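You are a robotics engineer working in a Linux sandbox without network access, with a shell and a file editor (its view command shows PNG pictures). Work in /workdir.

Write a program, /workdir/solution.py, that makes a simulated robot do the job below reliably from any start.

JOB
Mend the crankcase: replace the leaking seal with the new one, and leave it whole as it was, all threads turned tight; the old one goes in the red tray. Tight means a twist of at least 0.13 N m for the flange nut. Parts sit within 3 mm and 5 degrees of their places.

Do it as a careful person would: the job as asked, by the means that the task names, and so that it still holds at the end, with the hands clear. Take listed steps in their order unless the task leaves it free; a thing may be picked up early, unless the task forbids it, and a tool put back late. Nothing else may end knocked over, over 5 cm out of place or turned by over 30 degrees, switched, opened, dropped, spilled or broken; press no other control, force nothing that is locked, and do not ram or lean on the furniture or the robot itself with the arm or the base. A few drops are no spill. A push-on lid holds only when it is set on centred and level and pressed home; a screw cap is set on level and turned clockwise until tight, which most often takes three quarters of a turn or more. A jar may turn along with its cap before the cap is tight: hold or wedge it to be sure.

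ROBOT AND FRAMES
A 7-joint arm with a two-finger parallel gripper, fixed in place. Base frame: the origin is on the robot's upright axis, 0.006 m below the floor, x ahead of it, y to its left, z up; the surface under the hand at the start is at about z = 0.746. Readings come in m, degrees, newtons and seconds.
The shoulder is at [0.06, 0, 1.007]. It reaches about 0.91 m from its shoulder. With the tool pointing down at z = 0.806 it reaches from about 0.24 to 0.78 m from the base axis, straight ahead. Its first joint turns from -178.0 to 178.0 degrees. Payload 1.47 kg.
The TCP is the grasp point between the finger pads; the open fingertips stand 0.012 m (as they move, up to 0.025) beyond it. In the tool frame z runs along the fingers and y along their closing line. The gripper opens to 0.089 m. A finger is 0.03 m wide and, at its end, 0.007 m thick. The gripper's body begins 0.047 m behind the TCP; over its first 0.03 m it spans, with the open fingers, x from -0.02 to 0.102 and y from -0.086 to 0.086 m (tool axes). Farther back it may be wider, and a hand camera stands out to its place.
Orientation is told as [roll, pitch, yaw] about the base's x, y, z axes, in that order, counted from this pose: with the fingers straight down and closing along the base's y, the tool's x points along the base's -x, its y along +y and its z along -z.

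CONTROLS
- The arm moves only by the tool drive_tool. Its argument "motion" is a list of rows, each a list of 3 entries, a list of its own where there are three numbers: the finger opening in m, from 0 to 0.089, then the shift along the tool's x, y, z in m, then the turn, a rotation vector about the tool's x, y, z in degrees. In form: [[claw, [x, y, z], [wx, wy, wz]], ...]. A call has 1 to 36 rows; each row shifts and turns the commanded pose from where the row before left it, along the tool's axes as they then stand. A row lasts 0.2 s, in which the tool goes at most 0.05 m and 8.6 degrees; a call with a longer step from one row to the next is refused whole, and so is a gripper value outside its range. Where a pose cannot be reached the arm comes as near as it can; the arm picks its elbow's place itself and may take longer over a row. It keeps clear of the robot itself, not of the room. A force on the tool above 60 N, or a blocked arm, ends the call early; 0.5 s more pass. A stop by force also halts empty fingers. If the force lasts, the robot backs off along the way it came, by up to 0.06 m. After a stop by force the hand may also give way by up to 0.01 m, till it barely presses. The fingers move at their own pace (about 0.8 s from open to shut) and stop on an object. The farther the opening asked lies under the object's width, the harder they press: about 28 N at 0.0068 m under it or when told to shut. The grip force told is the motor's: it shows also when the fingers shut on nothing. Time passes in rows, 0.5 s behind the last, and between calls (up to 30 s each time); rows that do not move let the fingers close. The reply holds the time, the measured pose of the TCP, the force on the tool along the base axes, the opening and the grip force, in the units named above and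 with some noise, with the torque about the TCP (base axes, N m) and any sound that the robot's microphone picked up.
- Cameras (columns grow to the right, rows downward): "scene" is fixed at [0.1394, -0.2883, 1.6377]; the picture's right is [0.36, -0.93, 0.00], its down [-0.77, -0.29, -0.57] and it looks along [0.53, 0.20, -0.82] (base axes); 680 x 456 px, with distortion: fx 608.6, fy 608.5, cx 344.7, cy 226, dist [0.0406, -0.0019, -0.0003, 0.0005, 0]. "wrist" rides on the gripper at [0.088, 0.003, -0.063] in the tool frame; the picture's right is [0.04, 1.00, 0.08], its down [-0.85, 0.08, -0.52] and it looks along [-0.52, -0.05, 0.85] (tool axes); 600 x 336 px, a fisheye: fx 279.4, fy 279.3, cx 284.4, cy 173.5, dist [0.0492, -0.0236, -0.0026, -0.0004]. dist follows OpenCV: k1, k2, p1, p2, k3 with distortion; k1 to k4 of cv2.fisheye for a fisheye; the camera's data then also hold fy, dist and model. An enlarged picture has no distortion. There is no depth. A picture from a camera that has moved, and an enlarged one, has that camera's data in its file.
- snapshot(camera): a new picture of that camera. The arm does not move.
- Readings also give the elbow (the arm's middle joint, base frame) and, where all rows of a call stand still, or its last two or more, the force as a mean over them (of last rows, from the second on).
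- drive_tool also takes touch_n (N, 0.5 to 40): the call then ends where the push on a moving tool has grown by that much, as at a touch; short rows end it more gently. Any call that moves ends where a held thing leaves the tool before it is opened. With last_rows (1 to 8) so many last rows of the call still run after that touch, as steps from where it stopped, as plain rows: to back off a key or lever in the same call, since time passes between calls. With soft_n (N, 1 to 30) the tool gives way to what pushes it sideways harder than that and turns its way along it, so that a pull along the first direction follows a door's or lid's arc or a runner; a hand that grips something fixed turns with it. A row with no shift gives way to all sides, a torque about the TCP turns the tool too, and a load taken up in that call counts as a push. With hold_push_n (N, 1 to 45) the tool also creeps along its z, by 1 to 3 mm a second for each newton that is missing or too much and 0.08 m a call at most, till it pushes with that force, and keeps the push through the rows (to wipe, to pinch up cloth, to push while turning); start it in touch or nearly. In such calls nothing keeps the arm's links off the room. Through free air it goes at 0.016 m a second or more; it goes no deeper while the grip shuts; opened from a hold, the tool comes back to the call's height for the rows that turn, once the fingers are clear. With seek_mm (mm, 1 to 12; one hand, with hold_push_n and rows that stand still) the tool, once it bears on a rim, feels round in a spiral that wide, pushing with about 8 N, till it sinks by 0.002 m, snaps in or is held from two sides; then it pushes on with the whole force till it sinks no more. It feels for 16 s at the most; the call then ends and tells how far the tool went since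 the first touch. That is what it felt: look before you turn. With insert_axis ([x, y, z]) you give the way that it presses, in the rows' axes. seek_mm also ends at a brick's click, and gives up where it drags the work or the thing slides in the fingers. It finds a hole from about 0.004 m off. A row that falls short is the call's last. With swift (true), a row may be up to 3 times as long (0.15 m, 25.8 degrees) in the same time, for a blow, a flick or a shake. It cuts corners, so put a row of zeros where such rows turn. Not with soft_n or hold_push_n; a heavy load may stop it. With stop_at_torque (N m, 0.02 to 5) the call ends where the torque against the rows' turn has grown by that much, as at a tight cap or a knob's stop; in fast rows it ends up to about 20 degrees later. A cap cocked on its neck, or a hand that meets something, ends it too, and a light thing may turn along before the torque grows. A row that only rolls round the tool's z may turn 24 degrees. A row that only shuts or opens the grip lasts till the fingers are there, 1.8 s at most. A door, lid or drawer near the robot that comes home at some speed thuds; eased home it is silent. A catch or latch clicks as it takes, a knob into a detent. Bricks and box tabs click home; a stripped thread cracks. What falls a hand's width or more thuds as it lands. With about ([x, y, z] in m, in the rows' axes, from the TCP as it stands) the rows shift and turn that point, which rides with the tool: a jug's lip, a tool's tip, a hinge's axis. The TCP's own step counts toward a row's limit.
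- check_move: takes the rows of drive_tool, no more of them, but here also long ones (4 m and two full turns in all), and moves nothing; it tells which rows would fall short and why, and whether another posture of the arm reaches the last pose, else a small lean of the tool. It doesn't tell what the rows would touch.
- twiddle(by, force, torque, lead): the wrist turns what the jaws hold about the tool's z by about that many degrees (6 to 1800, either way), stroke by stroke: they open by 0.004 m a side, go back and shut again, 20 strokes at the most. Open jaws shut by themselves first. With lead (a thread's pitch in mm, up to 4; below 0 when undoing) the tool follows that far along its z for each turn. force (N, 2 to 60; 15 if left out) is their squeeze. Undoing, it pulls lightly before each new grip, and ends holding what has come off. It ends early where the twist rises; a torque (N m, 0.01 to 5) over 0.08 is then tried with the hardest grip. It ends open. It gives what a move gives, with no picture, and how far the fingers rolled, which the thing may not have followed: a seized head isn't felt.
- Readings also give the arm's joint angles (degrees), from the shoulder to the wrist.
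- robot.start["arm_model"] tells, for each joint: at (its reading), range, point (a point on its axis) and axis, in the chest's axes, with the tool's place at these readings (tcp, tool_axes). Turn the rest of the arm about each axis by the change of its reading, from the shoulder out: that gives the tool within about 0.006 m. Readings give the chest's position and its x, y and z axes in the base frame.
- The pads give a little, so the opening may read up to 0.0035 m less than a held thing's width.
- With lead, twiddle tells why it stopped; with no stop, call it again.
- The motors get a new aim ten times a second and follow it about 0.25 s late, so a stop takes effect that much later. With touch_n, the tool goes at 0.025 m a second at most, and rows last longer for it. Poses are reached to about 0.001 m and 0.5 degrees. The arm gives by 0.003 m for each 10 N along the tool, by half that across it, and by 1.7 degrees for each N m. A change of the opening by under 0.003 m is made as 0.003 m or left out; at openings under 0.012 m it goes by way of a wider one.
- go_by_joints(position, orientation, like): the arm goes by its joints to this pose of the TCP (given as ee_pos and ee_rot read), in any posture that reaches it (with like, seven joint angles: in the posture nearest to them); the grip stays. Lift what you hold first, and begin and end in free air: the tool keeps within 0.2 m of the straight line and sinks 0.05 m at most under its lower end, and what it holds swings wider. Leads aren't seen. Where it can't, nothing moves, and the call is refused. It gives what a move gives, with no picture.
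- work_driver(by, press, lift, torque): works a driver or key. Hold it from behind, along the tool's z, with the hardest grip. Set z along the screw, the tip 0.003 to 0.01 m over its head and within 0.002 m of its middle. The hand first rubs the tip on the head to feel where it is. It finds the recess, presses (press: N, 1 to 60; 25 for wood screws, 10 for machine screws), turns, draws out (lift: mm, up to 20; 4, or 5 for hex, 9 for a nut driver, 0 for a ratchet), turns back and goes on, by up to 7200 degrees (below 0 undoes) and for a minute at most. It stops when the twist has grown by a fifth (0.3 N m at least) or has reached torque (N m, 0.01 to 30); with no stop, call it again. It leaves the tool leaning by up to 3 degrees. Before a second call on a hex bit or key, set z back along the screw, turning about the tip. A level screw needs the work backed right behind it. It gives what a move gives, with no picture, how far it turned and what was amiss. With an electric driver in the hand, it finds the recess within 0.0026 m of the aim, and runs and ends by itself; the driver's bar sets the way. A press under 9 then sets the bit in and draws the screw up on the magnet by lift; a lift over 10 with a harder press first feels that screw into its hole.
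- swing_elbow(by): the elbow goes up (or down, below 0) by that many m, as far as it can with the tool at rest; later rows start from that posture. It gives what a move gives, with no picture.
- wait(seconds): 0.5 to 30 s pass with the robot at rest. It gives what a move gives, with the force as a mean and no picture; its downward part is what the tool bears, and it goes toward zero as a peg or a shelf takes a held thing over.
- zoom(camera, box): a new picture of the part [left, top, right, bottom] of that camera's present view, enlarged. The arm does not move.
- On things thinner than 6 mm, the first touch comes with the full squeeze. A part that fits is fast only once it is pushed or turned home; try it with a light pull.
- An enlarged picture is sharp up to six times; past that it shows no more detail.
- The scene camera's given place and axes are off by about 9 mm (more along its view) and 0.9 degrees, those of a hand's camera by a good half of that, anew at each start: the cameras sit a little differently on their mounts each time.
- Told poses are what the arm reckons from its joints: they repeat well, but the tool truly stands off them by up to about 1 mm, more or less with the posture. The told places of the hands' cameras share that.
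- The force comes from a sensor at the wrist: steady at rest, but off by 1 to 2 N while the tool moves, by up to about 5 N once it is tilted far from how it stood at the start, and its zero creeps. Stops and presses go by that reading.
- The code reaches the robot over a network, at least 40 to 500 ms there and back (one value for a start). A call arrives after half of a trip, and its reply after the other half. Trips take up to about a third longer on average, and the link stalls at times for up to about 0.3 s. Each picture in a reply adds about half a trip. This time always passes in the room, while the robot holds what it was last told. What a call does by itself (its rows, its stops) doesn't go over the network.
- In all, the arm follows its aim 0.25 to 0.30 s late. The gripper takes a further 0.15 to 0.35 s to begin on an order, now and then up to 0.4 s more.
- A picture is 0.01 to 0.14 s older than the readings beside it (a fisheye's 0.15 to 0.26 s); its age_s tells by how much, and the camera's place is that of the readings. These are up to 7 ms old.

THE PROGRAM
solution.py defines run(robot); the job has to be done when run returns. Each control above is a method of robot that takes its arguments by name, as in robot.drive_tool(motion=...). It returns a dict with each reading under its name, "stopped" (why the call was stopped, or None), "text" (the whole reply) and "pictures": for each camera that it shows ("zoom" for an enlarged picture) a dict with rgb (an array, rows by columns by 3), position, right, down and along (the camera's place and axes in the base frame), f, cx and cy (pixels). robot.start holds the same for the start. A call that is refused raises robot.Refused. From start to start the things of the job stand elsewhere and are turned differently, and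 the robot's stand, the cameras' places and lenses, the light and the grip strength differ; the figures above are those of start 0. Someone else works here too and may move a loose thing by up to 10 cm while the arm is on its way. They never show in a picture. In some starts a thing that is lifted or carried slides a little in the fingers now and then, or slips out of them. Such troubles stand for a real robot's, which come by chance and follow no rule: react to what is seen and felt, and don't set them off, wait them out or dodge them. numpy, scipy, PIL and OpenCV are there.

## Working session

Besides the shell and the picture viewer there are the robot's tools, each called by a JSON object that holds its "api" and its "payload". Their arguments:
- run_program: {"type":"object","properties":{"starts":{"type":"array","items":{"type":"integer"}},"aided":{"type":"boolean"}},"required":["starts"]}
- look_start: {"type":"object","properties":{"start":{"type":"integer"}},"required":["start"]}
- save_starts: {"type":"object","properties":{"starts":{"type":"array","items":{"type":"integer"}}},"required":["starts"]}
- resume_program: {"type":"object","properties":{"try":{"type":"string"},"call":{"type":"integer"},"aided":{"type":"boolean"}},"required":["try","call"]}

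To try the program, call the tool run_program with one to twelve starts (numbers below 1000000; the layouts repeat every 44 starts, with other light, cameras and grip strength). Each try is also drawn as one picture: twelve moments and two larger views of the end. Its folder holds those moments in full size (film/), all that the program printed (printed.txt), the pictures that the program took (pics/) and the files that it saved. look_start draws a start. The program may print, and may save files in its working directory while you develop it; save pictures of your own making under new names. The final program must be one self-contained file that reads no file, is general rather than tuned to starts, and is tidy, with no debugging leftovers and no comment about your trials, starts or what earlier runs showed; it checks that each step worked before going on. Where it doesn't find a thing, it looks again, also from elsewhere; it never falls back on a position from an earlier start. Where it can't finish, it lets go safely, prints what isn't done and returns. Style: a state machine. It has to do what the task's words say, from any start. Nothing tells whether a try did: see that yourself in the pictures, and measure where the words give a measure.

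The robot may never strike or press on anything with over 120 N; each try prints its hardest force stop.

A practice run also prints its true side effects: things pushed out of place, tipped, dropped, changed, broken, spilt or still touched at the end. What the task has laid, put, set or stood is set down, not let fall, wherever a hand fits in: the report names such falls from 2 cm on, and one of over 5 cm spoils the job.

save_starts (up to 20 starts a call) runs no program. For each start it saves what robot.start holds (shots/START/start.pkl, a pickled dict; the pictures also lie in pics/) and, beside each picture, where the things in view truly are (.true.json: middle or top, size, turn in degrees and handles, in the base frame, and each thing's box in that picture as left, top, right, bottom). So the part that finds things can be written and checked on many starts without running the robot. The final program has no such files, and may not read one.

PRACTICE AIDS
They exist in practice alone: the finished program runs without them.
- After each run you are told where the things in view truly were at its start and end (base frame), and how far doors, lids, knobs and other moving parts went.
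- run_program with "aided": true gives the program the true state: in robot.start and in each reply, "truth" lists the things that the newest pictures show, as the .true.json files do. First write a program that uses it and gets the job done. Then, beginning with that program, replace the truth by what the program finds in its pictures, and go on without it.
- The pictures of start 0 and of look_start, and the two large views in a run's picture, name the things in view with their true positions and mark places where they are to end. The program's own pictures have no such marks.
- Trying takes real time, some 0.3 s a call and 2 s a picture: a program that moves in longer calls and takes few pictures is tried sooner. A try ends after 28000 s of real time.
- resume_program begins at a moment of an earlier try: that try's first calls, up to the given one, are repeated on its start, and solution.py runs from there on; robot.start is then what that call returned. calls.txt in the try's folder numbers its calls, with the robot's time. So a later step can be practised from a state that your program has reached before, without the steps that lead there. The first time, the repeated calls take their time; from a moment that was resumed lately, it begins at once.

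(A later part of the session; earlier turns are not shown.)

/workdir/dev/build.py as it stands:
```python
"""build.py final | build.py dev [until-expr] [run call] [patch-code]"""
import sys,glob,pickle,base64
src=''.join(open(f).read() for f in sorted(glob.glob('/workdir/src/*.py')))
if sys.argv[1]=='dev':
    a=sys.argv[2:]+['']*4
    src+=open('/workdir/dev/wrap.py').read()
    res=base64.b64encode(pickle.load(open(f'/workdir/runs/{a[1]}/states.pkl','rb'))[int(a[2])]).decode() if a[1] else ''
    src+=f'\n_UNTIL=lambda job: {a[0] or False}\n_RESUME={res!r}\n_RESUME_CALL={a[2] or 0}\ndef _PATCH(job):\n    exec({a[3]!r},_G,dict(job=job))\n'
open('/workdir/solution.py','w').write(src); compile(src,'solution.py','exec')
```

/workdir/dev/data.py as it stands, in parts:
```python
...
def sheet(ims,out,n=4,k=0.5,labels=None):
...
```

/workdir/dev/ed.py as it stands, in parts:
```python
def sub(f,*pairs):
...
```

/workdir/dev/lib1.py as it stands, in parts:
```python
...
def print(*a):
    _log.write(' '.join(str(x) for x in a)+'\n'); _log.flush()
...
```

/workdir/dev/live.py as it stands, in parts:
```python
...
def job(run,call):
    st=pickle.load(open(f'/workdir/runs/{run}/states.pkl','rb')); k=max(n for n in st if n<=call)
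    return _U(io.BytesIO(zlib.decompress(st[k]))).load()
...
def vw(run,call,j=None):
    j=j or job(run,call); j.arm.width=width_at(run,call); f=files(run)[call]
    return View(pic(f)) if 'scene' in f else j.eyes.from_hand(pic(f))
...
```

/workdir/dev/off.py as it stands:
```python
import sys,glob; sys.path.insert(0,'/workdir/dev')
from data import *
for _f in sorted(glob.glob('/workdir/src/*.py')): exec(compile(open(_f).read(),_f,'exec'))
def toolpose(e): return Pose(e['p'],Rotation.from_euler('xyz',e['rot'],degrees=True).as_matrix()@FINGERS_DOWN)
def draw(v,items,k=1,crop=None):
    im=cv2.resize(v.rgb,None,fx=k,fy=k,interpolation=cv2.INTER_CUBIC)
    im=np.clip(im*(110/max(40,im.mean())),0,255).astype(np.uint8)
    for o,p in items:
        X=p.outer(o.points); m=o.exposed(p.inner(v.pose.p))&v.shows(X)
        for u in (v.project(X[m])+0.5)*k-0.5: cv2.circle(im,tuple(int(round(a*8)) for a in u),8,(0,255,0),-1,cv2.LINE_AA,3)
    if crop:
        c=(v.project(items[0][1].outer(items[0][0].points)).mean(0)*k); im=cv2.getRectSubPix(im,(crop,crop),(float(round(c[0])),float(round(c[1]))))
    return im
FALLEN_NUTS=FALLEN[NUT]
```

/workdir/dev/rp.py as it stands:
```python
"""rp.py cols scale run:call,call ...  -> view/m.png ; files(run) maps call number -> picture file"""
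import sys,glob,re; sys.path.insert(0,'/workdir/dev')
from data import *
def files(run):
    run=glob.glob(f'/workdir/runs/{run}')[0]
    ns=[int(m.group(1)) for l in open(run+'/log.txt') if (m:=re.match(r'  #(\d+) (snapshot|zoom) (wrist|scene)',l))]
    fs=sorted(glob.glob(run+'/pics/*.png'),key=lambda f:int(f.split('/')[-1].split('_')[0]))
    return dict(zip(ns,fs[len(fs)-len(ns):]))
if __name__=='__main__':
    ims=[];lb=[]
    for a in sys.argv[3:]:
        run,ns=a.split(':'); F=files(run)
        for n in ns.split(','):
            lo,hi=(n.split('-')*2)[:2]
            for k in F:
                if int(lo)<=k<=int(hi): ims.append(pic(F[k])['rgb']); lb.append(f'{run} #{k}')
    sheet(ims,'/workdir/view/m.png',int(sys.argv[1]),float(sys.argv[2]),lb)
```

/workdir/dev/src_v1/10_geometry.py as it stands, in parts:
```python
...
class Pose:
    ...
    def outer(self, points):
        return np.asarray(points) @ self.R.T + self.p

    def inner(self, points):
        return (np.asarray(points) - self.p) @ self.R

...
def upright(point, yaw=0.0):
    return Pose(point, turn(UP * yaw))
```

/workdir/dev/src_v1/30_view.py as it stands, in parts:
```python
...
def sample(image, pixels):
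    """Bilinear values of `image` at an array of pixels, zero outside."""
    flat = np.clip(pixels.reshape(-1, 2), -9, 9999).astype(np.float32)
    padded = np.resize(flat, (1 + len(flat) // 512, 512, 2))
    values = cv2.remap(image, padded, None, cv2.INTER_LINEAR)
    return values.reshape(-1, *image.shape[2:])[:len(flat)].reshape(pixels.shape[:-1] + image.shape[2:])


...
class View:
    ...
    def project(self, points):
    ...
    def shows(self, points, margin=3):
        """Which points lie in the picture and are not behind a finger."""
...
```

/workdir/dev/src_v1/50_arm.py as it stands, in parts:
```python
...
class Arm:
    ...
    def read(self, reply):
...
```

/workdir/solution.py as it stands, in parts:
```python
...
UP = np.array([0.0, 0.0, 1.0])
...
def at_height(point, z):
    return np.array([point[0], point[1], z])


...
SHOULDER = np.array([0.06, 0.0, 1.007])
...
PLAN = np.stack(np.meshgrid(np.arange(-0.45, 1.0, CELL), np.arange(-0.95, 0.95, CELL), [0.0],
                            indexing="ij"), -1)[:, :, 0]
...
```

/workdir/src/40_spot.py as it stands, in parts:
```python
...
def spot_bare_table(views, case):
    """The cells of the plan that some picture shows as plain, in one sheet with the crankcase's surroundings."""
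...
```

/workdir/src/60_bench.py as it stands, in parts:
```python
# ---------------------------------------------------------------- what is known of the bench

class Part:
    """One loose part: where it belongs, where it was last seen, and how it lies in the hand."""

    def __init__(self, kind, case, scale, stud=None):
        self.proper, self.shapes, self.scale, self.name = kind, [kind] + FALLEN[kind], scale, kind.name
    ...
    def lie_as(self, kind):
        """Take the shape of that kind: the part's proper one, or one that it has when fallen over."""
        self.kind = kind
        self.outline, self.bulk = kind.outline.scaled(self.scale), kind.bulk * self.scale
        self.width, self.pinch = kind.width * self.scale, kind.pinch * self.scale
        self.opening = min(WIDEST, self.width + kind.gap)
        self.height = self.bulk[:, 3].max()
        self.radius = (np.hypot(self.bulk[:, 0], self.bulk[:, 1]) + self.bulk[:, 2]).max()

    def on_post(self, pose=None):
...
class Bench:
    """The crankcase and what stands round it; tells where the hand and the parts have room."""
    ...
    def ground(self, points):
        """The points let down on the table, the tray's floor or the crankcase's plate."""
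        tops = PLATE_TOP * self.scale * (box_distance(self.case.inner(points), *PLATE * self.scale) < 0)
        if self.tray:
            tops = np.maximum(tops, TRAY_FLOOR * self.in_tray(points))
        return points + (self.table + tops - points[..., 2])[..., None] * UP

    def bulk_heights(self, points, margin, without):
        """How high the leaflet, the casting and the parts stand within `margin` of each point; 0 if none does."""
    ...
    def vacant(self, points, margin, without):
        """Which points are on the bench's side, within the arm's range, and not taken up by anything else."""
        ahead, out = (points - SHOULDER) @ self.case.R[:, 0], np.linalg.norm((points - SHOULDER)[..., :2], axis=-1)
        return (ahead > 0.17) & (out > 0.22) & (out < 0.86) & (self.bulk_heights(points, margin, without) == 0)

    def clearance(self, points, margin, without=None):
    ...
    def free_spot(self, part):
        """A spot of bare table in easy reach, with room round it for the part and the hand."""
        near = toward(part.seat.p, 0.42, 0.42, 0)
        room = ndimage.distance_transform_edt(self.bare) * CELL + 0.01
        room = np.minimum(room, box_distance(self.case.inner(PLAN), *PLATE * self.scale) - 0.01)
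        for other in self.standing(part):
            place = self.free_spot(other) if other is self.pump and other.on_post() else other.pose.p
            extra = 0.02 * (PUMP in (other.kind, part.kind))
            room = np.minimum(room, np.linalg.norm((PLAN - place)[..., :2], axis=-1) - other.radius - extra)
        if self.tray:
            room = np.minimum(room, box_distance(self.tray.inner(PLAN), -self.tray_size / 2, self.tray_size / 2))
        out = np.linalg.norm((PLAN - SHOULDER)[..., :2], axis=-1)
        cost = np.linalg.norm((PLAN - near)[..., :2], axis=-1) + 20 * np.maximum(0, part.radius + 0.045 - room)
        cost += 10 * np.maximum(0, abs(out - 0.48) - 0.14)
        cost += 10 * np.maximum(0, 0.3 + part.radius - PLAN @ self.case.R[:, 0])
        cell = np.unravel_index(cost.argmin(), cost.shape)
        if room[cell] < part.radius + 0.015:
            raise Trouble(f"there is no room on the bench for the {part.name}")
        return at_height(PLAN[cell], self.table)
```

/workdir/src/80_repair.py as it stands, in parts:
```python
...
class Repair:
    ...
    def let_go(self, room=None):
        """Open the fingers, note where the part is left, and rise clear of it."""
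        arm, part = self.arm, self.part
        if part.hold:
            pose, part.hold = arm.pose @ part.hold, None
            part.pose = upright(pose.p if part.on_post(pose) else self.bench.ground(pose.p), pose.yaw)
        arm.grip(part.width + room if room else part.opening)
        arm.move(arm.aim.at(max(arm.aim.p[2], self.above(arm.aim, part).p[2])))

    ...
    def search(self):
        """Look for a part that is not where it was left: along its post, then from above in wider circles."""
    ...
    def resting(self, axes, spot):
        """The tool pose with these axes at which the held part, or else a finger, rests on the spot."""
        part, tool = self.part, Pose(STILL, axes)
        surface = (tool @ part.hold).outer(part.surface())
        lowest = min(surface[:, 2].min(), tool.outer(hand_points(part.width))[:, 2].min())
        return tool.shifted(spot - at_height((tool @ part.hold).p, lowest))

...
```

View /workdir/view/m.png

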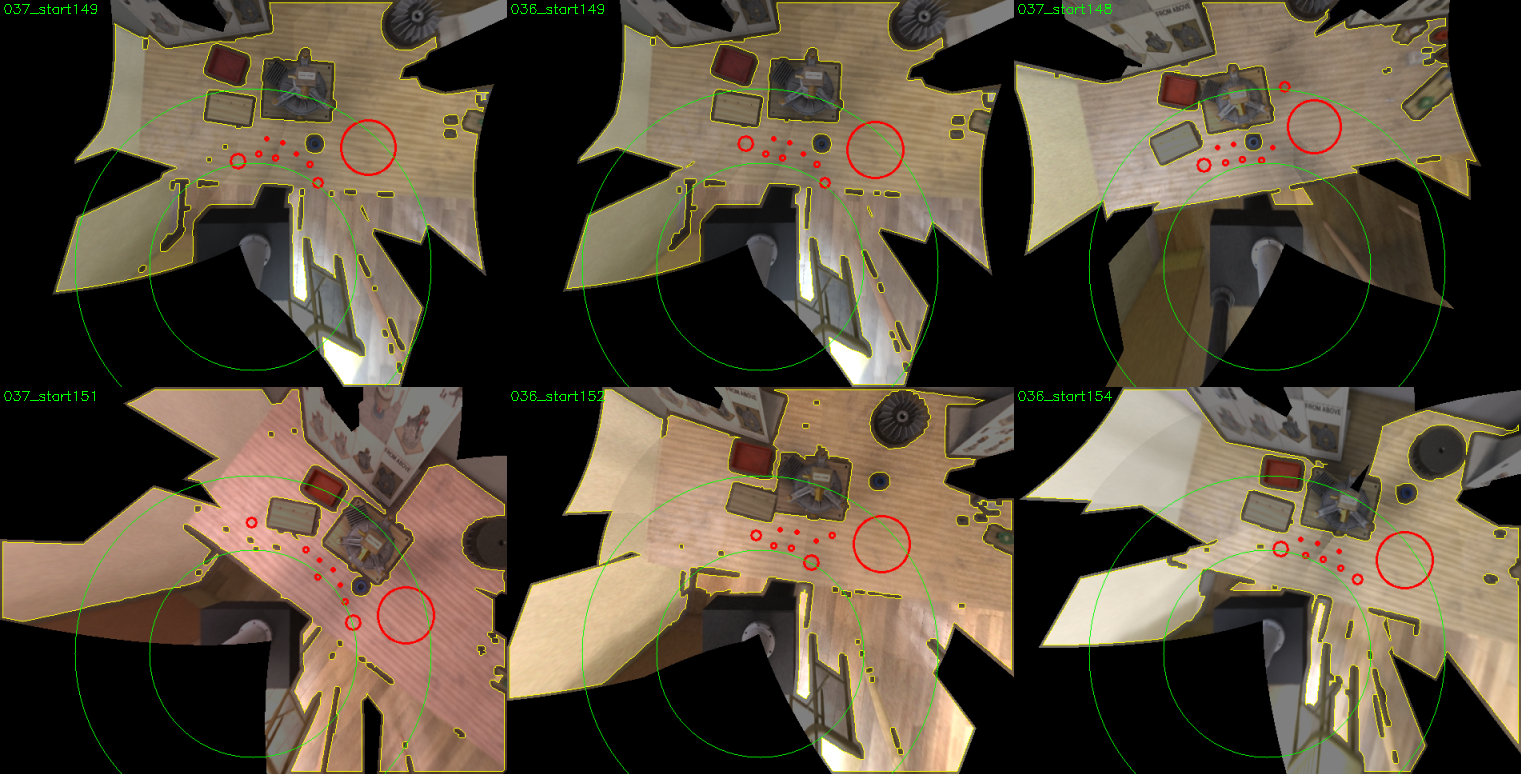

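```bash
cd /workdir/dev && cat > t_edge.py <<'E'
import sys; sys.path.insert(0,'/workdir/dev')
from live import *
runs={}
for d in sorted(glob.glob('/workdir/runs/029_*')+glob.glob('/workdir/runs/03[0356]_*')): runs[int(d.split('start')[-1])%44]=d.split('/')[-1]
ims=[];lb=[]
G=np.stack(np.meshgrid(np.arange(0.05,-0.45,-0.003),np.arange(0.4,-0.4,-0.003),[0.],indexing='ij'),-1)[:,:,0]
for k,run in sorted(runs.items()):
    try:
        F=files(run); c0=int(re.search(r'STATE SURVEY.*call (\d+)',open(f'/workdir/runs/{run}/log.txt').read()).group(1))
    except Exception: continue
    cs=[c for c in F if c>c0][:3]; j=job(run,cs[-1]); O=j.bench; B=Bench(O.case,O.scale); B.tray,B.tray_size,B.leaflet,B.new_seal.pose=O.tray,O.tray_size,O.leaflet,O.new_seal.pose
    vs=[vw(run,c,j) for c in cs]; B.bare=spot_bare_table(vs,B.case)
    X=B.case.outer(G); W=[v.shows(X)[...,None] for v in vs]
    im=(sum(sample(v.rgb,v.project(X))*1.5*w for v,w in zip(vs,W))/np.maximum(1,sum(W))).clip(0,255).astype(np.uint8)
    far=[]
    for P in B.parts[:8]+[B.new_seal]:
        P.pose=upright(B.free_spot(P)); q=B.case.inner(P.pose.p); far.append(round((P.radius-q[0])*1e3))
        cv2.circle(im,(int((0.4-q[1])/0.003),int((0.05-q[0])/0.003)),int(P.radius/0.003),(255,0,0),1)
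    for x in (0.3,0.35,0.4): im[int((0.05+x)/0.003),::8]=(0,255,0)
    ims.append(im); lb.append(f'{k} {max(far[:8])} {far[8]}')
sheet(ims,'/workdir/view/m.png',7,0.85,lb); print(len(ims))
E
timeout 570 python3 t_edge.py
```

```text
31
```

View /workdir/view/m.png

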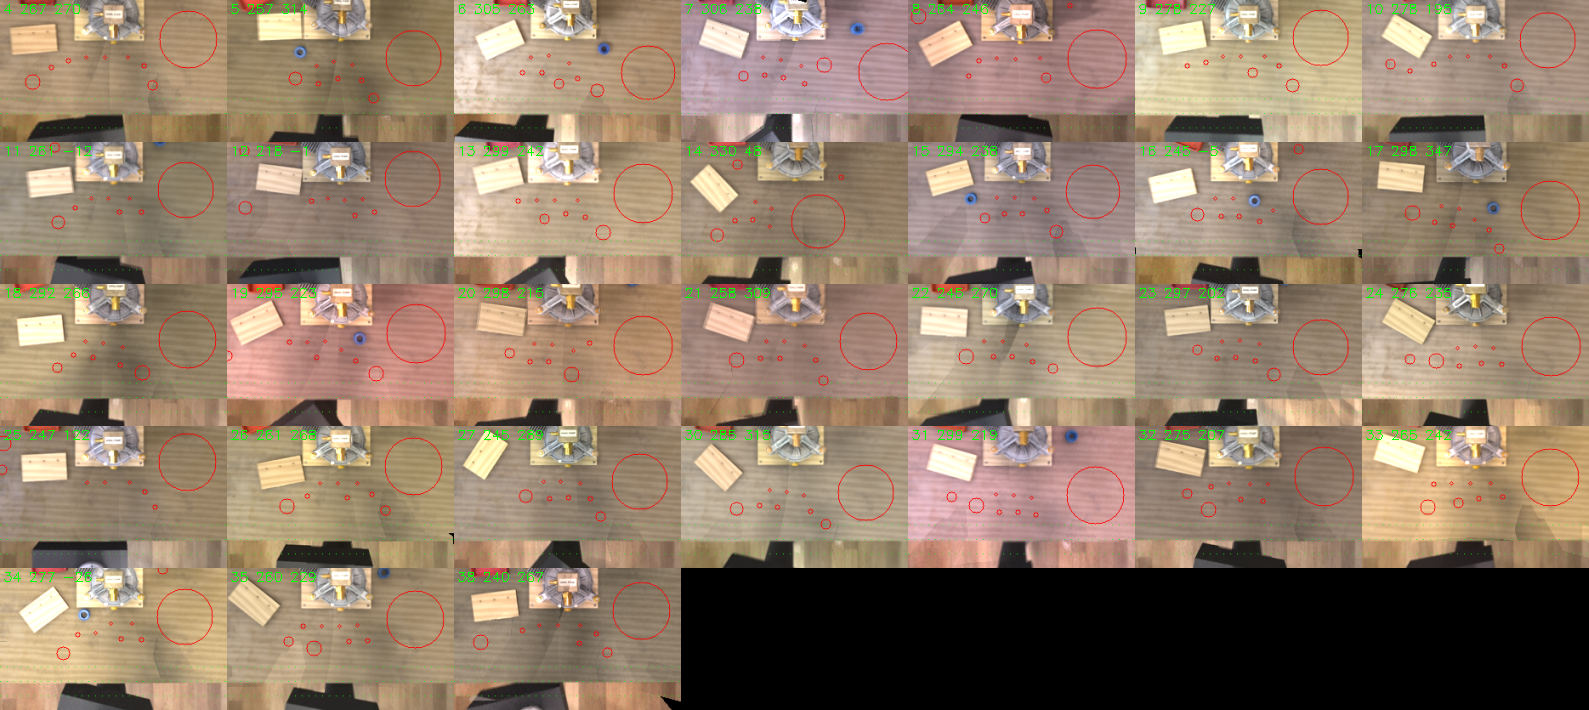

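```bash
cd /workdir && python3 - <<'E'
import sys; sys.path.insert(0,'dev')
from ed import sub
sub('60_bench.py',
'''# ---------------------------------------------------------------- what is known of the bench

''','''# ---------------------------------------------------------------- what is known of the bench

PARKING_DEPTH = 0.3                  # parts are laid no farther in front of the crankcase, to keep them off the edge


''',
'''        ahead, out = (points - SHOULDER) @ self.case.R[:, 0], np.linalg.norm((points - SHOULDER)[..., :2], axis=-1)
        return (ahead > 0.17) & (out > 0.22) & (out < 0.86) & (self.bulk_heights(points, margin, without) == 0)
''','''        out = np.linalg.norm((points - SHOULDER)[..., :2], axis=-1)
        on_bench = self.case.inner(points)[..., 0] > -PARKING_DEPTH - 0.08
        return on_bench & (out > 0.22) & (out < 0.86) & (self.bulk_heights(points, margin, without) == 0)
''',
"Which points are on the bench's side, within","Which points are on the bench, within",
'cost += 10 * np.maximum(0, 0.3 + part.radius - PLAN @ self.case.R[:, 0])',
'cost += 40 * np.maximum(0, part.radius - self.case.inner(PLAN)[..., 0] - PARKING_DEPTH)',
'''        self.height = self.bulk[:, 3].max()
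''','''        self.height = self.bulk[:, 3].max()
        self.middle = UP * self.height / 2
''')
sub('80_repair.py',
'else self.bench.ground(pose.p), pose.yaw)','else self.bench.ground(pose.outer(part.middle)), pose.yaw)',
'at_height((tool @ part.hold).p, lowest)','at_height((tool @ part.hold).outer(part.middle), lowest)')
E
cd dev && python3 build.py final && awk 'length>120' ../solution.py; python3 -m pyflakes ../solution.py 2>&1 | head; timeout 570 python3 t_edge.py
```

```text
python3.13: No module named pyflakes
31
```

View /workdir/view/m.png

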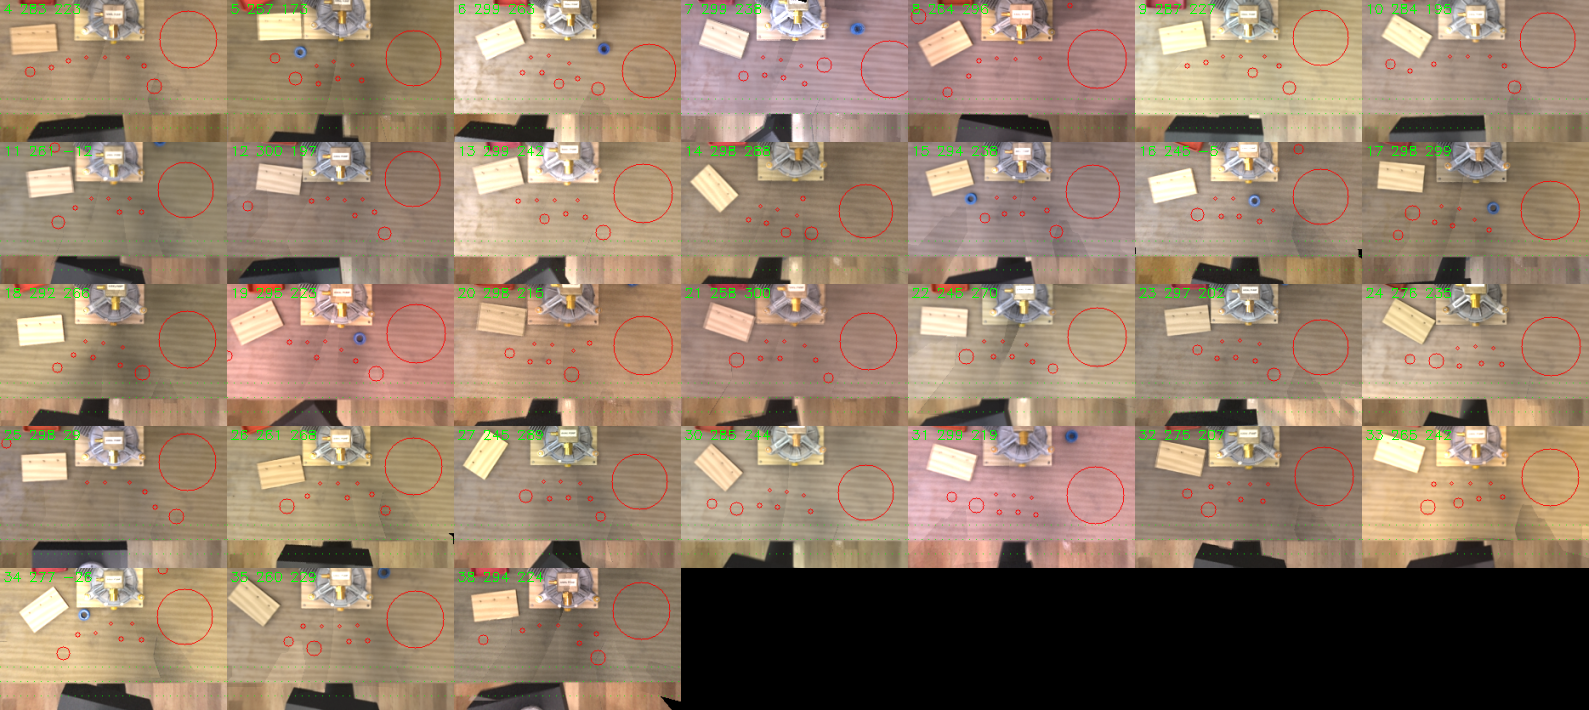

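```bash
cd /workdir && python3 dev/build.py final && python3 - <<'E'
import ast,re
s=open('solution.py').read(); t=ast.parse(s)
names=set()
for n in ast.walk(t):
    if isinstance(n,(ast.FunctionDef,ast.ClassDef)): names.add(n.name)
    if isinstance(n,ast.Name) and isinstance(n.ctx,ast.Store): names.add(n.id)
    if isinstance(n,ast.Attribute) and isinstance(n.ctx,ast.Store): names.add(n.attr)
    if isinstance(n,ast.alias): names.add(n.asname or n.name)
print('used once:',[n for n in names if len(re.findall(r'\b'+n+r'\b',s,re.I))<2])
print([l for l in s.splitlines() if re.search(r'open\(|truth|pickle|\bstart \d|trial',l)])
E
cp solution.py dev/final_v2.py; rm -rf dev/src_v2; cp -r src dev/src_v2; cat dev/j3.py
```

```text
used once: ['__matmul__']
[]
import sys,glob,re,numpy as np
for run in sorted(sum((glob.glob(f'/workdir/runs/{a}*') for a in sys.argv[1:]),[])):
    prev=None;out=[];mx=0
    for l in open(run+'/log.txt'):
        if l.startswith('STATE'): st=l.split()[1]
        if m:=re.search(r'#(\d+) .*(\[[^]]*\]) (\[[^]]*\]) F .* j (\[.*?\])',l):
            n,p,r,j=int(m[1]),eval(m[2]),eval(m[3]),eval(m[4])
            if n>6: mx=max(mx,abs(j[0]))
            if prev and n>6 and abs(j[0])>45 and abs(j[0])-abs(prev[2][0])>20: out.append(f'#{n} {st} r {np.hypot(prev[0][0]-60,prev[0][1]):.0f}->{np.hypot(p[0]-60,p[1]):.0f} z{p[2]:.0f} lean {r[1]:.0f} j {list(map(int,prev[2]))}->{list(map(int,j))}')
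            prev=(p,r,j)
    print(run.split('/')[-1],mx,*out[:3],sep='\n    ' if out else ' ')
```

{"api": "run_program", "payload": {"starts": [156,157,158,159,160,161,162,163,164,165,166,167]}}

```text
start 156: the program ran to its end; ended at 1923 s after 571 calls; force stops 0; side effects: none; picture: runs/038_start156/film.png
truly, at the start (base frame, m): splash shield middle [0.638, 0.131, 0.815], turned -77.0 degrees; three-legged pump middle [0.661, 0.136, 0.862], turned -77.0 degrees; steel spacer middle [0.728, 0.151, 0.823], turned -77.0 degrees; steel spacer middle [0.576, 0.199, 0.823], turned -77.0 degrees; steel spacer middle [0.611, 0.044, 0.823], turned -77.0 degrees; new seal middle [0.755, 0.251, 0.74], turned 27.0 degrees; flange nut middle [0.728, 0.151, 0.833], turned -77.0 degrees; flange nut middle [0.576, 0.199, 0.833], turned -77.0 degrees; flange nut middle [0.611, 0.044, 0.833], turned -77.0 degrees; red tray top [0.661, 0.433, 0.737], turned -101.0 degrees
truly, at the end (base frame, m): splash shield middle [0.639, 0.131, 0.815], turned -78.0 degrees; three-legged pump middle [0.661, 0.136, 0.862], turned -78.0 degrees; steel spacer middle [0.728, 0.152, 0.823], turned -78.0 degrees; steel spacer middle [0.576, 0.199, 0.823], turned -84.0 degrees; steel spacer middle [0.611, 0.043, 0.823], turned -73.0 degrees; flange nut middle [0.728, 0.151, 0.833], turned 12.0 degrees; flange nut middle [0.576, 0.199, 0.833], turned 11.0 degrees; flange nut middle [0.611, 0.044, 0.833], turned 11.0 degrees; leaking seal middle [0.661, 0.434, 0.744], turned -75.0 degrees; red tray top [0.661, 0.433, 0.737], turned -101.0 degrees; peg board middle [0.51, 0.34, 0.74], turned -107.0 degrees
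A nut is tightened with 0.21 N m.
A nut is tightened with 0.21 N m.
A nut is tightened with 0.20 N m.
Done: the new seal is in, the crankcase is whole and tight, the old seal is in the tray.

start 157: the program ran to its end; ended at 2193 s after 766 calls; force stops 0; side effects: none; picture: runs/038_start157/film.png
truly, at the start (base frame, m): splash shield middle [0.553, -0.079, 0.825], turned -90.0 degrees; three-legged pump middle [0.575, -0.079, 0.871], turned -90.0 degrees; steel spacer middle [0.642, -0.078, 0.834], turned -90.0 degrees; steel spacer middle [0.509, -0.002, 0.834], turned -90.0 degrees; steel spacer middle [0.509, -0.155, 0.834], turned -90.0 degrees; new seal middle [0.726, -0.133, 0.753], turned 3.0 degrees; flange nut middle [0.642, -0.078, 0.843], turned -90.0 degrees; flange nut middle [0.509, -0.002, 0.843], turned -90.0 degrees; flange nut middle [0.509, -0.155, 0.843], turned -90.0 degrees; red tray top [0.628, 0.168, 0.75], turned -89.0 degrees; peg board middle [0.461, 0.162, 0.753], turned -87.0 degrees
truly, at the end (base frame, m): splash shield middle [0.553, -0.078, 0.825], turned -90.0 degrees; three-legged pump middle [0.576, -0.078, 0.871], turned -90.0 degrees; steel spacer middle [0.643, -0.078, 0.834], turned -94.0 degrees; steel spacer middle [0.509, -0.001, 0.834], turned -96.0 degrees; steel spacer middle [0.509, -0.156, 0.834], turned -88.0 degrees; flange nut middle [0.642, -0.078, 0.843], turned -62.0 degrees; flange nut middle [0.509, -0.002, 0.843], turned -2.0 degrees; flange nut middle [0.509, -0.155, 0.843], turned -1.0 degrees; leaking seal middle [0.626, 0.168, 0.756], turned -121.0 degrees; red tray top [0.628, 0.168, 0.75], turned -89.0 degrees; peg board middle [0.461, 0.162, 0.753],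 turned -87.0 degrees; red tray middle [0.628, 0.168, 0.756], turned -89.0 degrees
Trying again: the part slipped out of the fingers.
Trying again: the part slipped out of the fingers.
Trying again: the part slipped out of the fingers.
Trying again: the part slipped out of the fingers.
Trying again: the part slipped out of the fingers.
Trying again: the part slipped out of the fingers.
Trying again: the part slipped out of the fingers.
Trying again: the part slipped out of the fingers.
Trying again: the part slipped out of the fingers.
Trying again: the part slipped out of the fingers.
Trying again: the part slipped out of the fingers.
Trying again: the new seal does not go on.
Trying again: the arm did not get there (out of reach).
Trying again: the part slipped out of the fingers.
A nut is tightened with 0.22 N m.
Trying again: the fingers slipped round the nut before it was tight.
A nut is tightened with 0.23 N m.
A nut is tightened with 0.20 N m.
Done: the new seal is in, the crankcase is whole and tight, the old seal is in the tray.

start 158: the program ran to its end; ended at 1566 s after 543 calls; force stops 0; side effects: none; picture: runs/038_start158/film.png
truly, at the start (base frame, m): splash shield middle [0.599, 0.005, 0.82], turned -87.0 degrees; three-legged pump middle [0.621, 0.006, 0.865], turned -87.0 degrees; steel spacer middle [0.687, 0.009, 0.828], turned -87.0 degrees; steel spacer middle [0.552, 0.079, 0.828], turned -87.0 degrees; steel spacer middle [0.559, -0.073, 0.828], turned -87.0 degrees; new seal middle [0.679, -0.152, 0.748], turned 27.0 degrees; flange nut middle [0.687, 0.009, 0.837], turned -87.0 degrees; flange nut middle [0.552, 0.079, 0.837], turned -87.0 degrees; flange nut middle [0.559, -0.073, 0.837], turned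 -87.0 degrees; red tray top [0.668, 0.295, 0.745], turned -67.0 degrees
truly, at the end (base frame, m): splash shield middle [0.599, 0.005, 0.82], turned -87.0 degrees; three-legged pump middle [0.621, 0.006, 0.865], turned -88.0 degrees; steel spacer middle [0.687, 0.008, 0.828], turned -88.0 degrees; steel spacer middle [0.551, 0.079, 0.828], turned -89.0 degrees; steel spacer middle [0.56, -0.073, 0.828], turned -87.0 degrees; flange nut middle [0.687, 0.009, 0.837], turned -52.0 degrees; flange nut middle [0.552, 0.079, 0.837], turned 17.0 degrees; flange nut middle [0.559, -0.073, 0.837], turned 10.0 degrees; leaking seal middle [0.669, 0.294, 0.752], turned -90.0 degrees; red tray top [0.669, 0.295, 0.745], turned -67.0 degrees; peg board middle [0.479, 0.207, 0.748], turned -76.0 degrees
A nut is tightened with 0.19 N m.
Trying again: the fingers slipped round the nut before it was tight.
A nut is tightened with 0.25 N m.
A nut is tightened with 0.24 N m.
Done: the new seal is in, the crankcase is whole and tight, the old seal is in the tray.

start 159: the program ran to its end; ended at 1790 s after 579 calls; force stops 0; side effects: none; picture: runs/038_start159/film.png
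truly, at the start (base frame, m): splash shield middle [0.37, -0.469, 0.813], turned -141.0 degrees; three-legged pump middle [0.384, -0.486, 0.858], turned -141.0 degrees; steel spacer middle [0.424, -0.536, 0.821], turned -141.0 degrees; steel spacer middle [0.401, -0.389, 0.821], turned -141.0 degrees; steel spacer middle [0.285, -0.483, 0.821], turned -141.0 degrees; new seal middle [0.397, -0.646, 0.743], turned 117.0 degrees; flange nut middle [0.424, -0.536, 0.83], turned -141.0 degrees; flange nut middle [0.401, -0.389, 0.83], turned -141.0 degrees; flange nut middle [0.285, -0.483, 0.83], turned -141.0 degrees; red tray top [0.512, -0.616, 0.74], turned 92.0 degrees
truly, at the end (base frame, m): splash shield middle [0.37, -0.47, 0.813], turned -141.0 degrees; three-legged pump middle [0.384, -0.486, 0.858], turned -141.0 degrees; steel spacer middle [0.424, -0.537, 0.821], turned -141.0 degrees; steel spacer middle [0.401, -0.39, 0.821], turned -143.0 degrees; steel spacer middle [0.285, -0.484, 0.821], turned -139.0 degrees; flange nut middle [0.424, -0.536, 0.83], turned -50.0 degrees; flange nut middle [0.401, -0.389, 0.83], turned -47.0 degrees; flange nut middle [0.285, -0.483, 0.83], turned -49.0 degrees; leaking seal middle [0.515, -0.618, 0.747], turned -120.0 degrees; red tray top [0.512, -0.616, 0.74], turned 92.0 degrees; peg board middle [0.558, -0.251, 0.743], turned -84.0 degrees
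Trying again: the fingers slipped round the nut before it was tight.
A nut is tightened with 0.21 N m.
A nut is tightened with 0.23 N m.
A nut is tightened with 0.20 N m.
Done: the new seal is in, the crankcase is whole and tight, the old seal is in the tray.

start 160: the program ran to its end; ended at 2199 s after 616 calls; force stops 0; side effects: none; picture: runs/038_start160/film.png
truly, at the start (base frame, m): splash shield middle [0.555, -0.16, 0.814], turned -96.0 degrees; three-legged pump middle [0.577, -0.163, 0.861], turned -96.0 degrees; steel spacer middle [0.645, -0.17, 0.823], turned -96.0 degrees; steel spacer middle [0.518, -0.077, 0.823], turned -96.0 degrees; steel spacer middle [0.502, -0.234, 0.823], turned -96.0 degrees; new seal middle [0.711, -0.145, 0.74], turned -82.0 degrees; flange nut middle [0.645, -0.17, 0.832], turned -96.0 degrees; flange nut middle [0.518, -0.077, 0.832], turned -96.0 degrees; flange nut middle [0.502, -0.234, 0.832], turned -96.0 degrees; red tray top [0.657, 0.056, 0.737], turned -94.0 degrees
truly, at the end (base frame, m): splash shield middle [0.555, -0.161, 0.814], turned -96.0 degrees; three-legged pump middle [0.578, -0.162, 0.861], turned -96.0 degrees; steel spacer middle [0.646, -0.169, 0.823], turned -96.0 degrees; steel spacer middle [0.517, -0.077, 0.823], turned -101.0 degrees; steel spacer middle [0.502, -0.235, 0.823], turned 150.0 degrees; flange nut middle [0.645, -0.17, 0.832], turned -7.0 degrees; flange nut middle [0.518, -0.077, 0.832], turned -65.0 degrees; flange nut middle [0.502, -0.234, 0.832], turned -65.0 degrees; leaking seal middle [0.655, 0.056, 0.744], turned -105.0 degrees; red tray top [0.657, 0.056, 0.737], turned -94.0 degrees; peg board middle [0.507, 0.069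, 0.74], turned -98.0 degrees; red tray middle [0.657, 0.056, 0.744], turned -94.0 degrees
Trying again: the part slipped out of the fingers.
Trying again: the part slipped out of the fingers.
A nut is tightened with 0.19 N m.
A nut is tightened with 0.23 N m.
A nut is tightened with 0.22 N m.
Done: the new seal is in, the crankcase is whole and tight, the old seal is in the tray.

start 161: the program ran to its end; ended at 1842 s after 591 calls; force stops 0; side effects: none; picture: runs/038_start161/film.png
truly, at the start (base frame, m): splash shield middle [0.594, -0.165, 0.824], turned -105.0 degrees; three-legged pump middle [0.615, -0.171, 0.869], turned -105.0 degrees; steel spacer middle [0.678, -0.187, 0.832], turned -105.0 degrees; steel spacer middle [0.571, -0.082, 0.832], turned -105.0 degrees; steel spacer middle [0.533, -0.227, 0.832], turned -105.0 degrees; new seal middle [0.666, -0.34, 0.753], turned 60.0 degrees; flange nut middle [0.678, -0.187, 0.841], turned -105.0 degrees; flange nut middle [0.571, -0.082, 0.841], turned -105.0 degrees; flange nut middle [0.533, -0.227, 0.841], turned -105.0 degrees; red tray top [0.761, -0.013, 0.751], turned -111.0 degrees
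truly, at the end (base frame, m): splash shield middle [0.594, -0.166, 0.824], turned -105.0 degrees; three-legged pump middle [0.616, -0.171, 0.869], turned -105.0 degrees; steel spacer middle [0.679, -0.188, 0.832], turned -119.0 degrees; steel spacer middle [0.571, -0.082, 0.832], turned -109.0 degrees; steel spacer middle [0.534, -0.227, 0.832], turned -105.0 degrees; flange nut middle [0.678, -0.187, 0.841], turned -24.0 degrees; flange nut middle [0.571, -0.082, 0.841], turned -74.0 degrees; flange nut middle [0.533, -0.227, 0.841], turned -80.0 degrees; leaking seal middle [0.761, -0.013, 0.757], turned -135.0 degrees; red tray top [0.761, -0.013, 0.751], turned -111.0 degrees; peg board middle [0.554, 0.108, 0.754], turned -87.0 degrees
Trying again: the part slipped out of the fingers.
A nut is tightened with 0.20 N m.
A nut is tightened with 0.20 N m.
A nut is tightened with 0.25 N m.
Done: the new seal is in, the crankcase is whole and tight, the old seal is in the tray.

start 162: the program ran to its end; ended at 1745 s after 593 calls; force stops 0; side effects: none; picture: runs/038_start162/film.png
truly, at the start (base frame, m): splash shield middle [0.661, 0.071, 0.819], turned -76.0 degrees; three-legged pump middle [0.682, 0.077, 0.863], turned -76.0 degrees; steel spacer middle [0.744, 0.092, 0.827], turned -76.0 degrees; steel spacer middle [0.602, 0.133, 0.827], turned -76.0 degrees; steel spacer middle [0.637, -0.011, 0.827], turned -76.0 degrees; new seal middle [0.822, 0.191, 0.749], turned 30.0 degrees; flange nut middle [0.744, 0.092, 0.836], turned -76.0 degrees; flange nut middle [0.602, 0.133, 0.836], turned -76.0 degrees; flange nut middle [0.637, -0.011, 0.836], turned -76.0 degrees; red tray top [0.659, 0.351, 0.747], turned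 -86.0 degrees
truly, at the end (base frame, m): splash shield middle [0.661, 0.072, 0.819], turned -76.0 degrees; three-legged pump middle [0.682, 0.077, 0.863], turned -76.0 degrees; steel spacer middle [0.745, 0.092, 0.827], turned -67.0 degrees; steel spacer middle [0.602, 0.134, 0.827], turned -78.0 degrees; steel spacer middle [0.637, -0.011, 0.827], turned -76.0 degrees; flange nut middle [0.744, 0.092, 0.836], turned -71.0 degrees; flange nut middle [0.602, 0.133, 0.836], turned -79.0 degrees; flange nut middle [0.637, -0.011, 0.836], turned -77.0 degrees; leaking seal middle [0.66, 0.353, 0.753], turned -82.0 degrees; red tray top [0.659, 0.352, 0.747], turned -86.0 degrees; peg board middle [0.506, 0.307, 0.75], turned -119.0 degrees
Trying again: the part slipped out of the fingers.
Trying again: the part slipped out of the fingers.
Trying again: the fingers did not shut on the new seal.
A nut is tightened with 0.24 N m.
Trying again: the fingers slipped round the nut before it was tight.
A nut is tightened with 0.21 N m.
A nut is tightened with 0.21 N m.
Done: the new seal is in, the crankcase is whole and tight, the old seal is in the tray.

start 163: the program ran to its end; ended at 1834 s after 596 calls; force stops 1, the hardest at 68 N; side effects: none; picture: runs/038_start163/film.png
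truly, at the start (base frame, m): splash shield middle [0.641, -0.204, 0.828], turned -103.0 degrees; three-legged pump middle [0.663, -0.209, 0.874], turned -103.0 degrees; steel spacer middle [0.728, -0.225, 0.836], turned -103.0 degrees; steel spacer middle [0.616, -0.119, 0.836], turned -103.0 degrees; steel spacer middle [0.58, -0.269, 0.836], turned -103.0 degrees; new seal middle [0.613, -0.376, 0.755], turned -80.0 degrees; flange nut middle [0.728, -0.225, 0.846], turned -103.0 degrees; flange nut middle [0.616, -0.119, 0.846], turned -103.0 degrees; flange nut middle [0.58, -0.269, 0.846], turned -103.0 degrees; red tray top [0.775, 0.017, 0.752], turned -113.0 degrees
truly, at the end (base frame, m): splash shield middle [0.641, -0.203, 0.828], turned -99.0 degrees; three-legged pump middle [0.663, -0.21, 0.874], turned -103.0 degrees; steel spacer middle [0.728, -0.225, 0.836], turned -103.0 degrees; steel spacer middle [0.616, -0.119, 0.836], turned -105.0 degrees; steel spacer middle [0.581, -0.269, 0.836], turned -103.0 degrees; flange nut middle [0.728, -0.225, 0.846], turned -96.0 degrees; flange nut middle [0.616, -0.119, 0.846], turned -97.0 degrees; flange nut middle [0.58, -0.269, 0.845], turned -100.0 degrees; leaking seal middle [0.776, 0.017, 0.759], turned -115.0 degrees; red tray top [0.775, 0.017, 0.752], turned -113.0 degrees; peg board middle [0.622, 0.05, 0.756], turned -119.0 degrees
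Trying again: the arm did not get there (stopped in row 7: the force on the tool passed its limit at 68 N (the readings are from after the stop); the commanded pose is now the measured one).
Trying again: the fingers slipped round the nut before it was tight.
A nut is tightened with 0.22 N m.
Trying again: the fingers slipped round the nut before it was tight.
A nut is tightened with 0.19 N m.
A nut is tightened with 0.21 N m.
Done: the new seal is in, the crankcase is whole and tight, the old seal is in the tray.

start 164: the program ran to its end; ended at 1711 s after 561 calls; force stops 0; side effects: none; picture: runs/038_start164/film.png
truly, at the start (base frame, m): splash shield middle [0.608, 0.104, 0.821], turned -79.0 degrees; three-legged pump middle [0.63, 0.109, 0.868], turned -79.0 degrees; steel spacer middle [0.697, 0.122, 0.829], turned -79.0 degrees; steel spacer middle [0.548, 0.173, 0.829], turned -79.0 degrees; steel spacer middle [0.578, 0.018, 0.829], turned -79.0 degrees; new seal middle [0.775, -0.009, 0.746], turned 162.0 degrees; flange nut middle [0.697, 0.122, 0.839], turned -79.0 degrees; flange nut middle [0.548, 0.173, 0.839], turned -79.0 degrees; flange nut middle [0.578, 0.018, 0.839], turned -79.0 degrees; red tray top [0.641, 0.342, 0.743], turned -73.0 degrees
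truly, at the end (base frame, m): splash shield middle [0.608, 0.105, 0.821], turned -74.0 degrees; three-legged pump middle [0.63, 0.109, 0.868], turned -79.0 degrees; steel spacer middle [0.698, 0.121, 0.829], turned -79.0 degrees; steel spacer middle [0.548, 0.174, 0.829], turned -80.0 degrees; steel spacer middle [0.578, 0.018, 0.829], turned -78.0 degrees; flange nut middle [0.697, 0.122, 0.839], turned 4.0 degrees; flange nut middle [0.548, 0.173, 0.839], turned -53.0 degrees; flange nut middle [0.578, 0.018, 0.839], turned -58.0 degrees; leaking seal middle [0.642, 0.344, 0.75], turned -90.0 degrees; red tray top [0.641, 0.342, 0.743], turned -73.0 degrees; peg board middle [0.5, 0.324, 0.746], turned -91.0 degrees
Trying again: the part slipped out of the fingers.
A nut is tightened with 0.21 N m.
A nut is tightened with 0.22 N m.
A nut is tightened with 0.21 N m.
Done: the new seal is in, the crankcase is whole and tight, the old seal is in the tray.

start 165: the program ran to its end; ended at 2038 s after 603 calls; force stops 0; side effects: none; picture: runs/038_start165/film.png
truly, at the start (base frame, m): splash shield middle [0.596, -0.149, 0.827], turned -101.0 degrees; three-legged pump middle [0.618, -0.153, 0.874], turned -101.0 degrees; steel spacer middle [0.684, -0.166, 0.836], turned -101.0 degrees; steel spacer middle [0.566, -0.064, 0.836], turned -101.0 degrees; steel spacer middle [0.537, -0.217, 0.836], turned -101.0 degrees; new seal middle [0.803, -0.214, 0.753], turned 126.0 degrees; flange nut middle [0.684, -0.166, 0.845], turned -101.0 degrees; flange nut middle [0.566, -0.064, 0.845], turned -101.0 degrees; flange nut middle [0.537, -0.217, 0.845], turned -101.0 degrees; red tray top [0.733, 0.071, 0.751], turned -108.0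 degrees
truly, at the end (base frame, m): splash shield middle [0.597, -0.149, 0.827], turned -101.0 degrees; three-legged pump middle [0.618, -0.153, 0.874], turned -101.0 degrees; steel spacer middle [0.685, -0.167, 0.836], turned -101.0 degrees; steel spacer middle [0.567, -0.064, 0.836], turned -102.0 degrees; steel spacer middle [0.536, -0.218, 0.836], turned -100.0 degrees; flange nut middle [0.684, -0.166, 0.845], turned 8.0 degrees; flange nut middle [0.566, -0.064, 0.845], turned 10.0 degrees; flange nut middle [0.537, -0.217, 0.845], turned 3.0 degrees; leaking seal middle [0.734, 0.073, 0.757], turned -120.0 degrees; red tray top [0.734, 0.072, 0.751], turned -108.0 degrees; peg board middle [0.601, 0.118, 0.754], turned -119.0 degrees
A nut is tightened with 0.23 N m.
A nut is tightened with 0.20 N m.
A nut is tightened with 0.19 N m.
Done: the new seal is in, the crankcase is whole and tight, the old seal is in the tray.

start 166: the program ran to its end; ended at 1918 s after 561 calls; force stops 0; side effects: none; picture: runs/038_start166/film.png
truly, at the start (base frame, m): splash shield middle [0.59, 0.127, 0.819], turned -76.0 degrees; three-legged pump middle [0.61, 0.132, 0.863], turned -76.0 degrees; steel spacer middle [0.673, 0.148, 0.827], turned -76.0 degrees; steel spacer middle [0.53, 0.189, 0.827], turned -76.0 degrees; steel spacer middle [0.566, 0.045, 0.827], turned -76.0 degrees; new seal middle [0.456, 0.2, 0.749], turned 166.0 degrees; flange nut middle [0.673, 0.148, 0.836], turned -76.0 degrees; flange nut middle [0.53, 0.189, 0.836], turned -76.0 degrees; flange nut middle [0.566, 0.045, 0.836], turned -76.0 degrees; red tray top [0.607, 0.362, 0.746], turned -68.0 degrees
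truly, at the end (base frame, m): splash shield middle [0.59, 0.128, 0.819], turned -76.0 degrees; three-legged pump middle [0.611, 0.133, 0.863], turned -76.0 degrees; steel spacer middle [0.673, 0.149, 0.827], turned -76.0 degrees; steel spacer middle [0.53, 0.19, 0.827], turned -76.0 degrees; steel spacer middle [0.565, 0.044, 0.827], turned -75.0 degrees; flange nut middle [0.673, 0.148, 0.836], turned 13.0 degrees; flange nut middle [0.53, 0.189, 0.836], turned 6.0 degrees; flange nut middle [0.566, 0.045, 0.836], turned 6.0 degrees; leaking seal middle [0.609, 0.363, 0.752], turned -68.0 degrees; red tray top [0.608, 0.362, 0.746], turned -68.0 degrees; peg board middle [0.439, 0.34, 0.749], turned -39.0 degrees
A nut is tightened with 0.24 N m.
A nut is tightened with 0.25 N m.
A nut is tightened with 0.19 N m.
Done: the new seal is in, the crankcase is whole and tight, the old seal is in the tray.

start 167: the program ran to its end; ended at 1714 s after 585 calls; force stops 0; side effects: none; picture: runs/038_start167/film.png
truly, at the start (base frame, m): splash shield middle [0.609, 0.104, 0.816], turned -80.0 degrees; three-legged pump middle [0.631, 0.108, 0.862], turned -80.0 degrees; steel spacer middle [0.697, 0.12, 0.824], turned -80.0 degrees; steel spacer middle [0.55, 0.173, 0.824], turned -80.0 degrees; steel spacer middle [0.578, 0.019, 0.824], turned -80.0 degrees; new seal middle [0.668, -0.038, 0.742], turned 175.0 degrees; flange nut middle [0.697, 0.12, 0.833], turned -80.0 degrees; flange nut middle [0.55, 0.173, 0.833], turned -80.0 degrees; flange nut middle [0.578, 0.019, 0.833], turned -80.0 degrees; red tray top [0.671, 0.326, 0.739], turned -73.0 degrees
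truly, at the end (base frame, m): splash shield middle [0.609, 0.105, 0.816], turned -80.0 degrees; three-legged pump middle [0.631, 0.108, 0.862], turned -80.0 degrees; steel spacer middle [0.698, 0.121, 0.824], turned -80.0 degrees; steel spacer middle [0.549, 0.173, 0.824], turned -85.0 degrees; steel spacer middle [0.578, 0.019, 0.824], turned 180.0 degrees; flange nut middle [0.697, 0.12, 0.833], turned -51.0 degrees; flange nut middle [0.55, 0.173, 0.833], turned -51.0 degrees; flange nut middle [0.578, 0.019, 0.833], turned -57.0 degrees; leaking seal middle [0.67, 0.328, 0.746], turned -76.0 degrees; red tray top [0.671, 0.326, 0.739], turned -73.0 degrees
Trying again: the part slipped out of the fingers.
Trying again: the part slipped out of the fingers.
A nut is tightened with 0.22 N m.
A nut is tightened with 0.25 N m.
A nut is tightened with 0.20 N m.
Done: the new seal is in, the crankcase is whole and tight, the old seal is in the tray.
```

```bash
cd /workdir && cmp solution.py dev/final_v2.py; ls runs/038_start163; ls runs/038_start163/pics | sed -n '1,6p'; head -c 600 runs/038_start163/calls.txt; echo; grep -n -i -E "force|limit|stop" runs/038_start163/calls.txt | head -5 | cut -c1-200; cat dev/rp.py
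```

```text
calls.txt
film
film.png
pics
printed.txt
solution.py
000_scene.json
000_scene.png
000_wrist.json
000_wrist.png
001_wrist.json
001_wrist.png
1 0.1 s snapshot
2 0.4 s snapshot
3 0.7 s snapshot
4 6.1 s go_by_joints
5 7.4 s drive_tool
6 7.6 s zoom
7 15.7 s drive_tool
8 15.9 s zoom
9 18.5 s drive_tool
10 18.7 s zoom
11 25.3 s drive_tool
12 25.4 s zoom
13 34.3 s drive_tool
14 37.4 s drive_tool
15 37.5 s zoom
16 44.1 s drive_tool
17 44.3 s zoom
18 46.9 s drive_tool
19 50.5 s drive_tool
20 51.8 s drive_tool
21 59.8 s drive_tool
22 60.9 s drive_tool
23 61.1 s zoom
24 65.9 s drive_tool
25 66.1 s zoom
26 72.3 s drive_tool
27 72.5 s zoom
28 77.3 s drive_tool
29 77.5 s zoom
30 83.7 s drive_tool
31 83.9 s zoom
32 88.8 s drive_tool
33 88.9 s zoo
"""rp.py cols scale run:call,call ...  -> view/m.png ; files(run) maps call number -> picture file"""
import sys,glob,re; sys.path.insert(0,'/workdir/dev')
from data import *
def files(run):
    run=glob.glob(f'/workdir/runs/{run}')[0]
    ns=[int(m.group(1)) for l in open(run+'/log.txt') if (m:=re.match(r'  #(\d+) (snapshot|zoom) (wrist|scene)',l))]
    fs=sorted(glob.glob(run+'/pics/*.png'),key=lambda f:int(f.split('/')[-1].split('_')[0]))
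    return dict(zip(ns,fs[len(fs)-len(ns):]))
if __name__=='__main__':
    ims=[];lb=[]
    for a in sys.argv[3:]:
        run,ns=a.split(':'); F=files(run)
        for n in ns.split(','):
            lo,hi=(n.split('-')*2)[:2]
            for k in F:
                if int(lo)<=k<=int(hi): ims.append(pic(F[k])['rgb']); lb.append(f'{run} #{k}')
    sheet(ims,'/workdir/view/m.png',int(sys.argv[1]),float(sys.argv[2]),lb)
```

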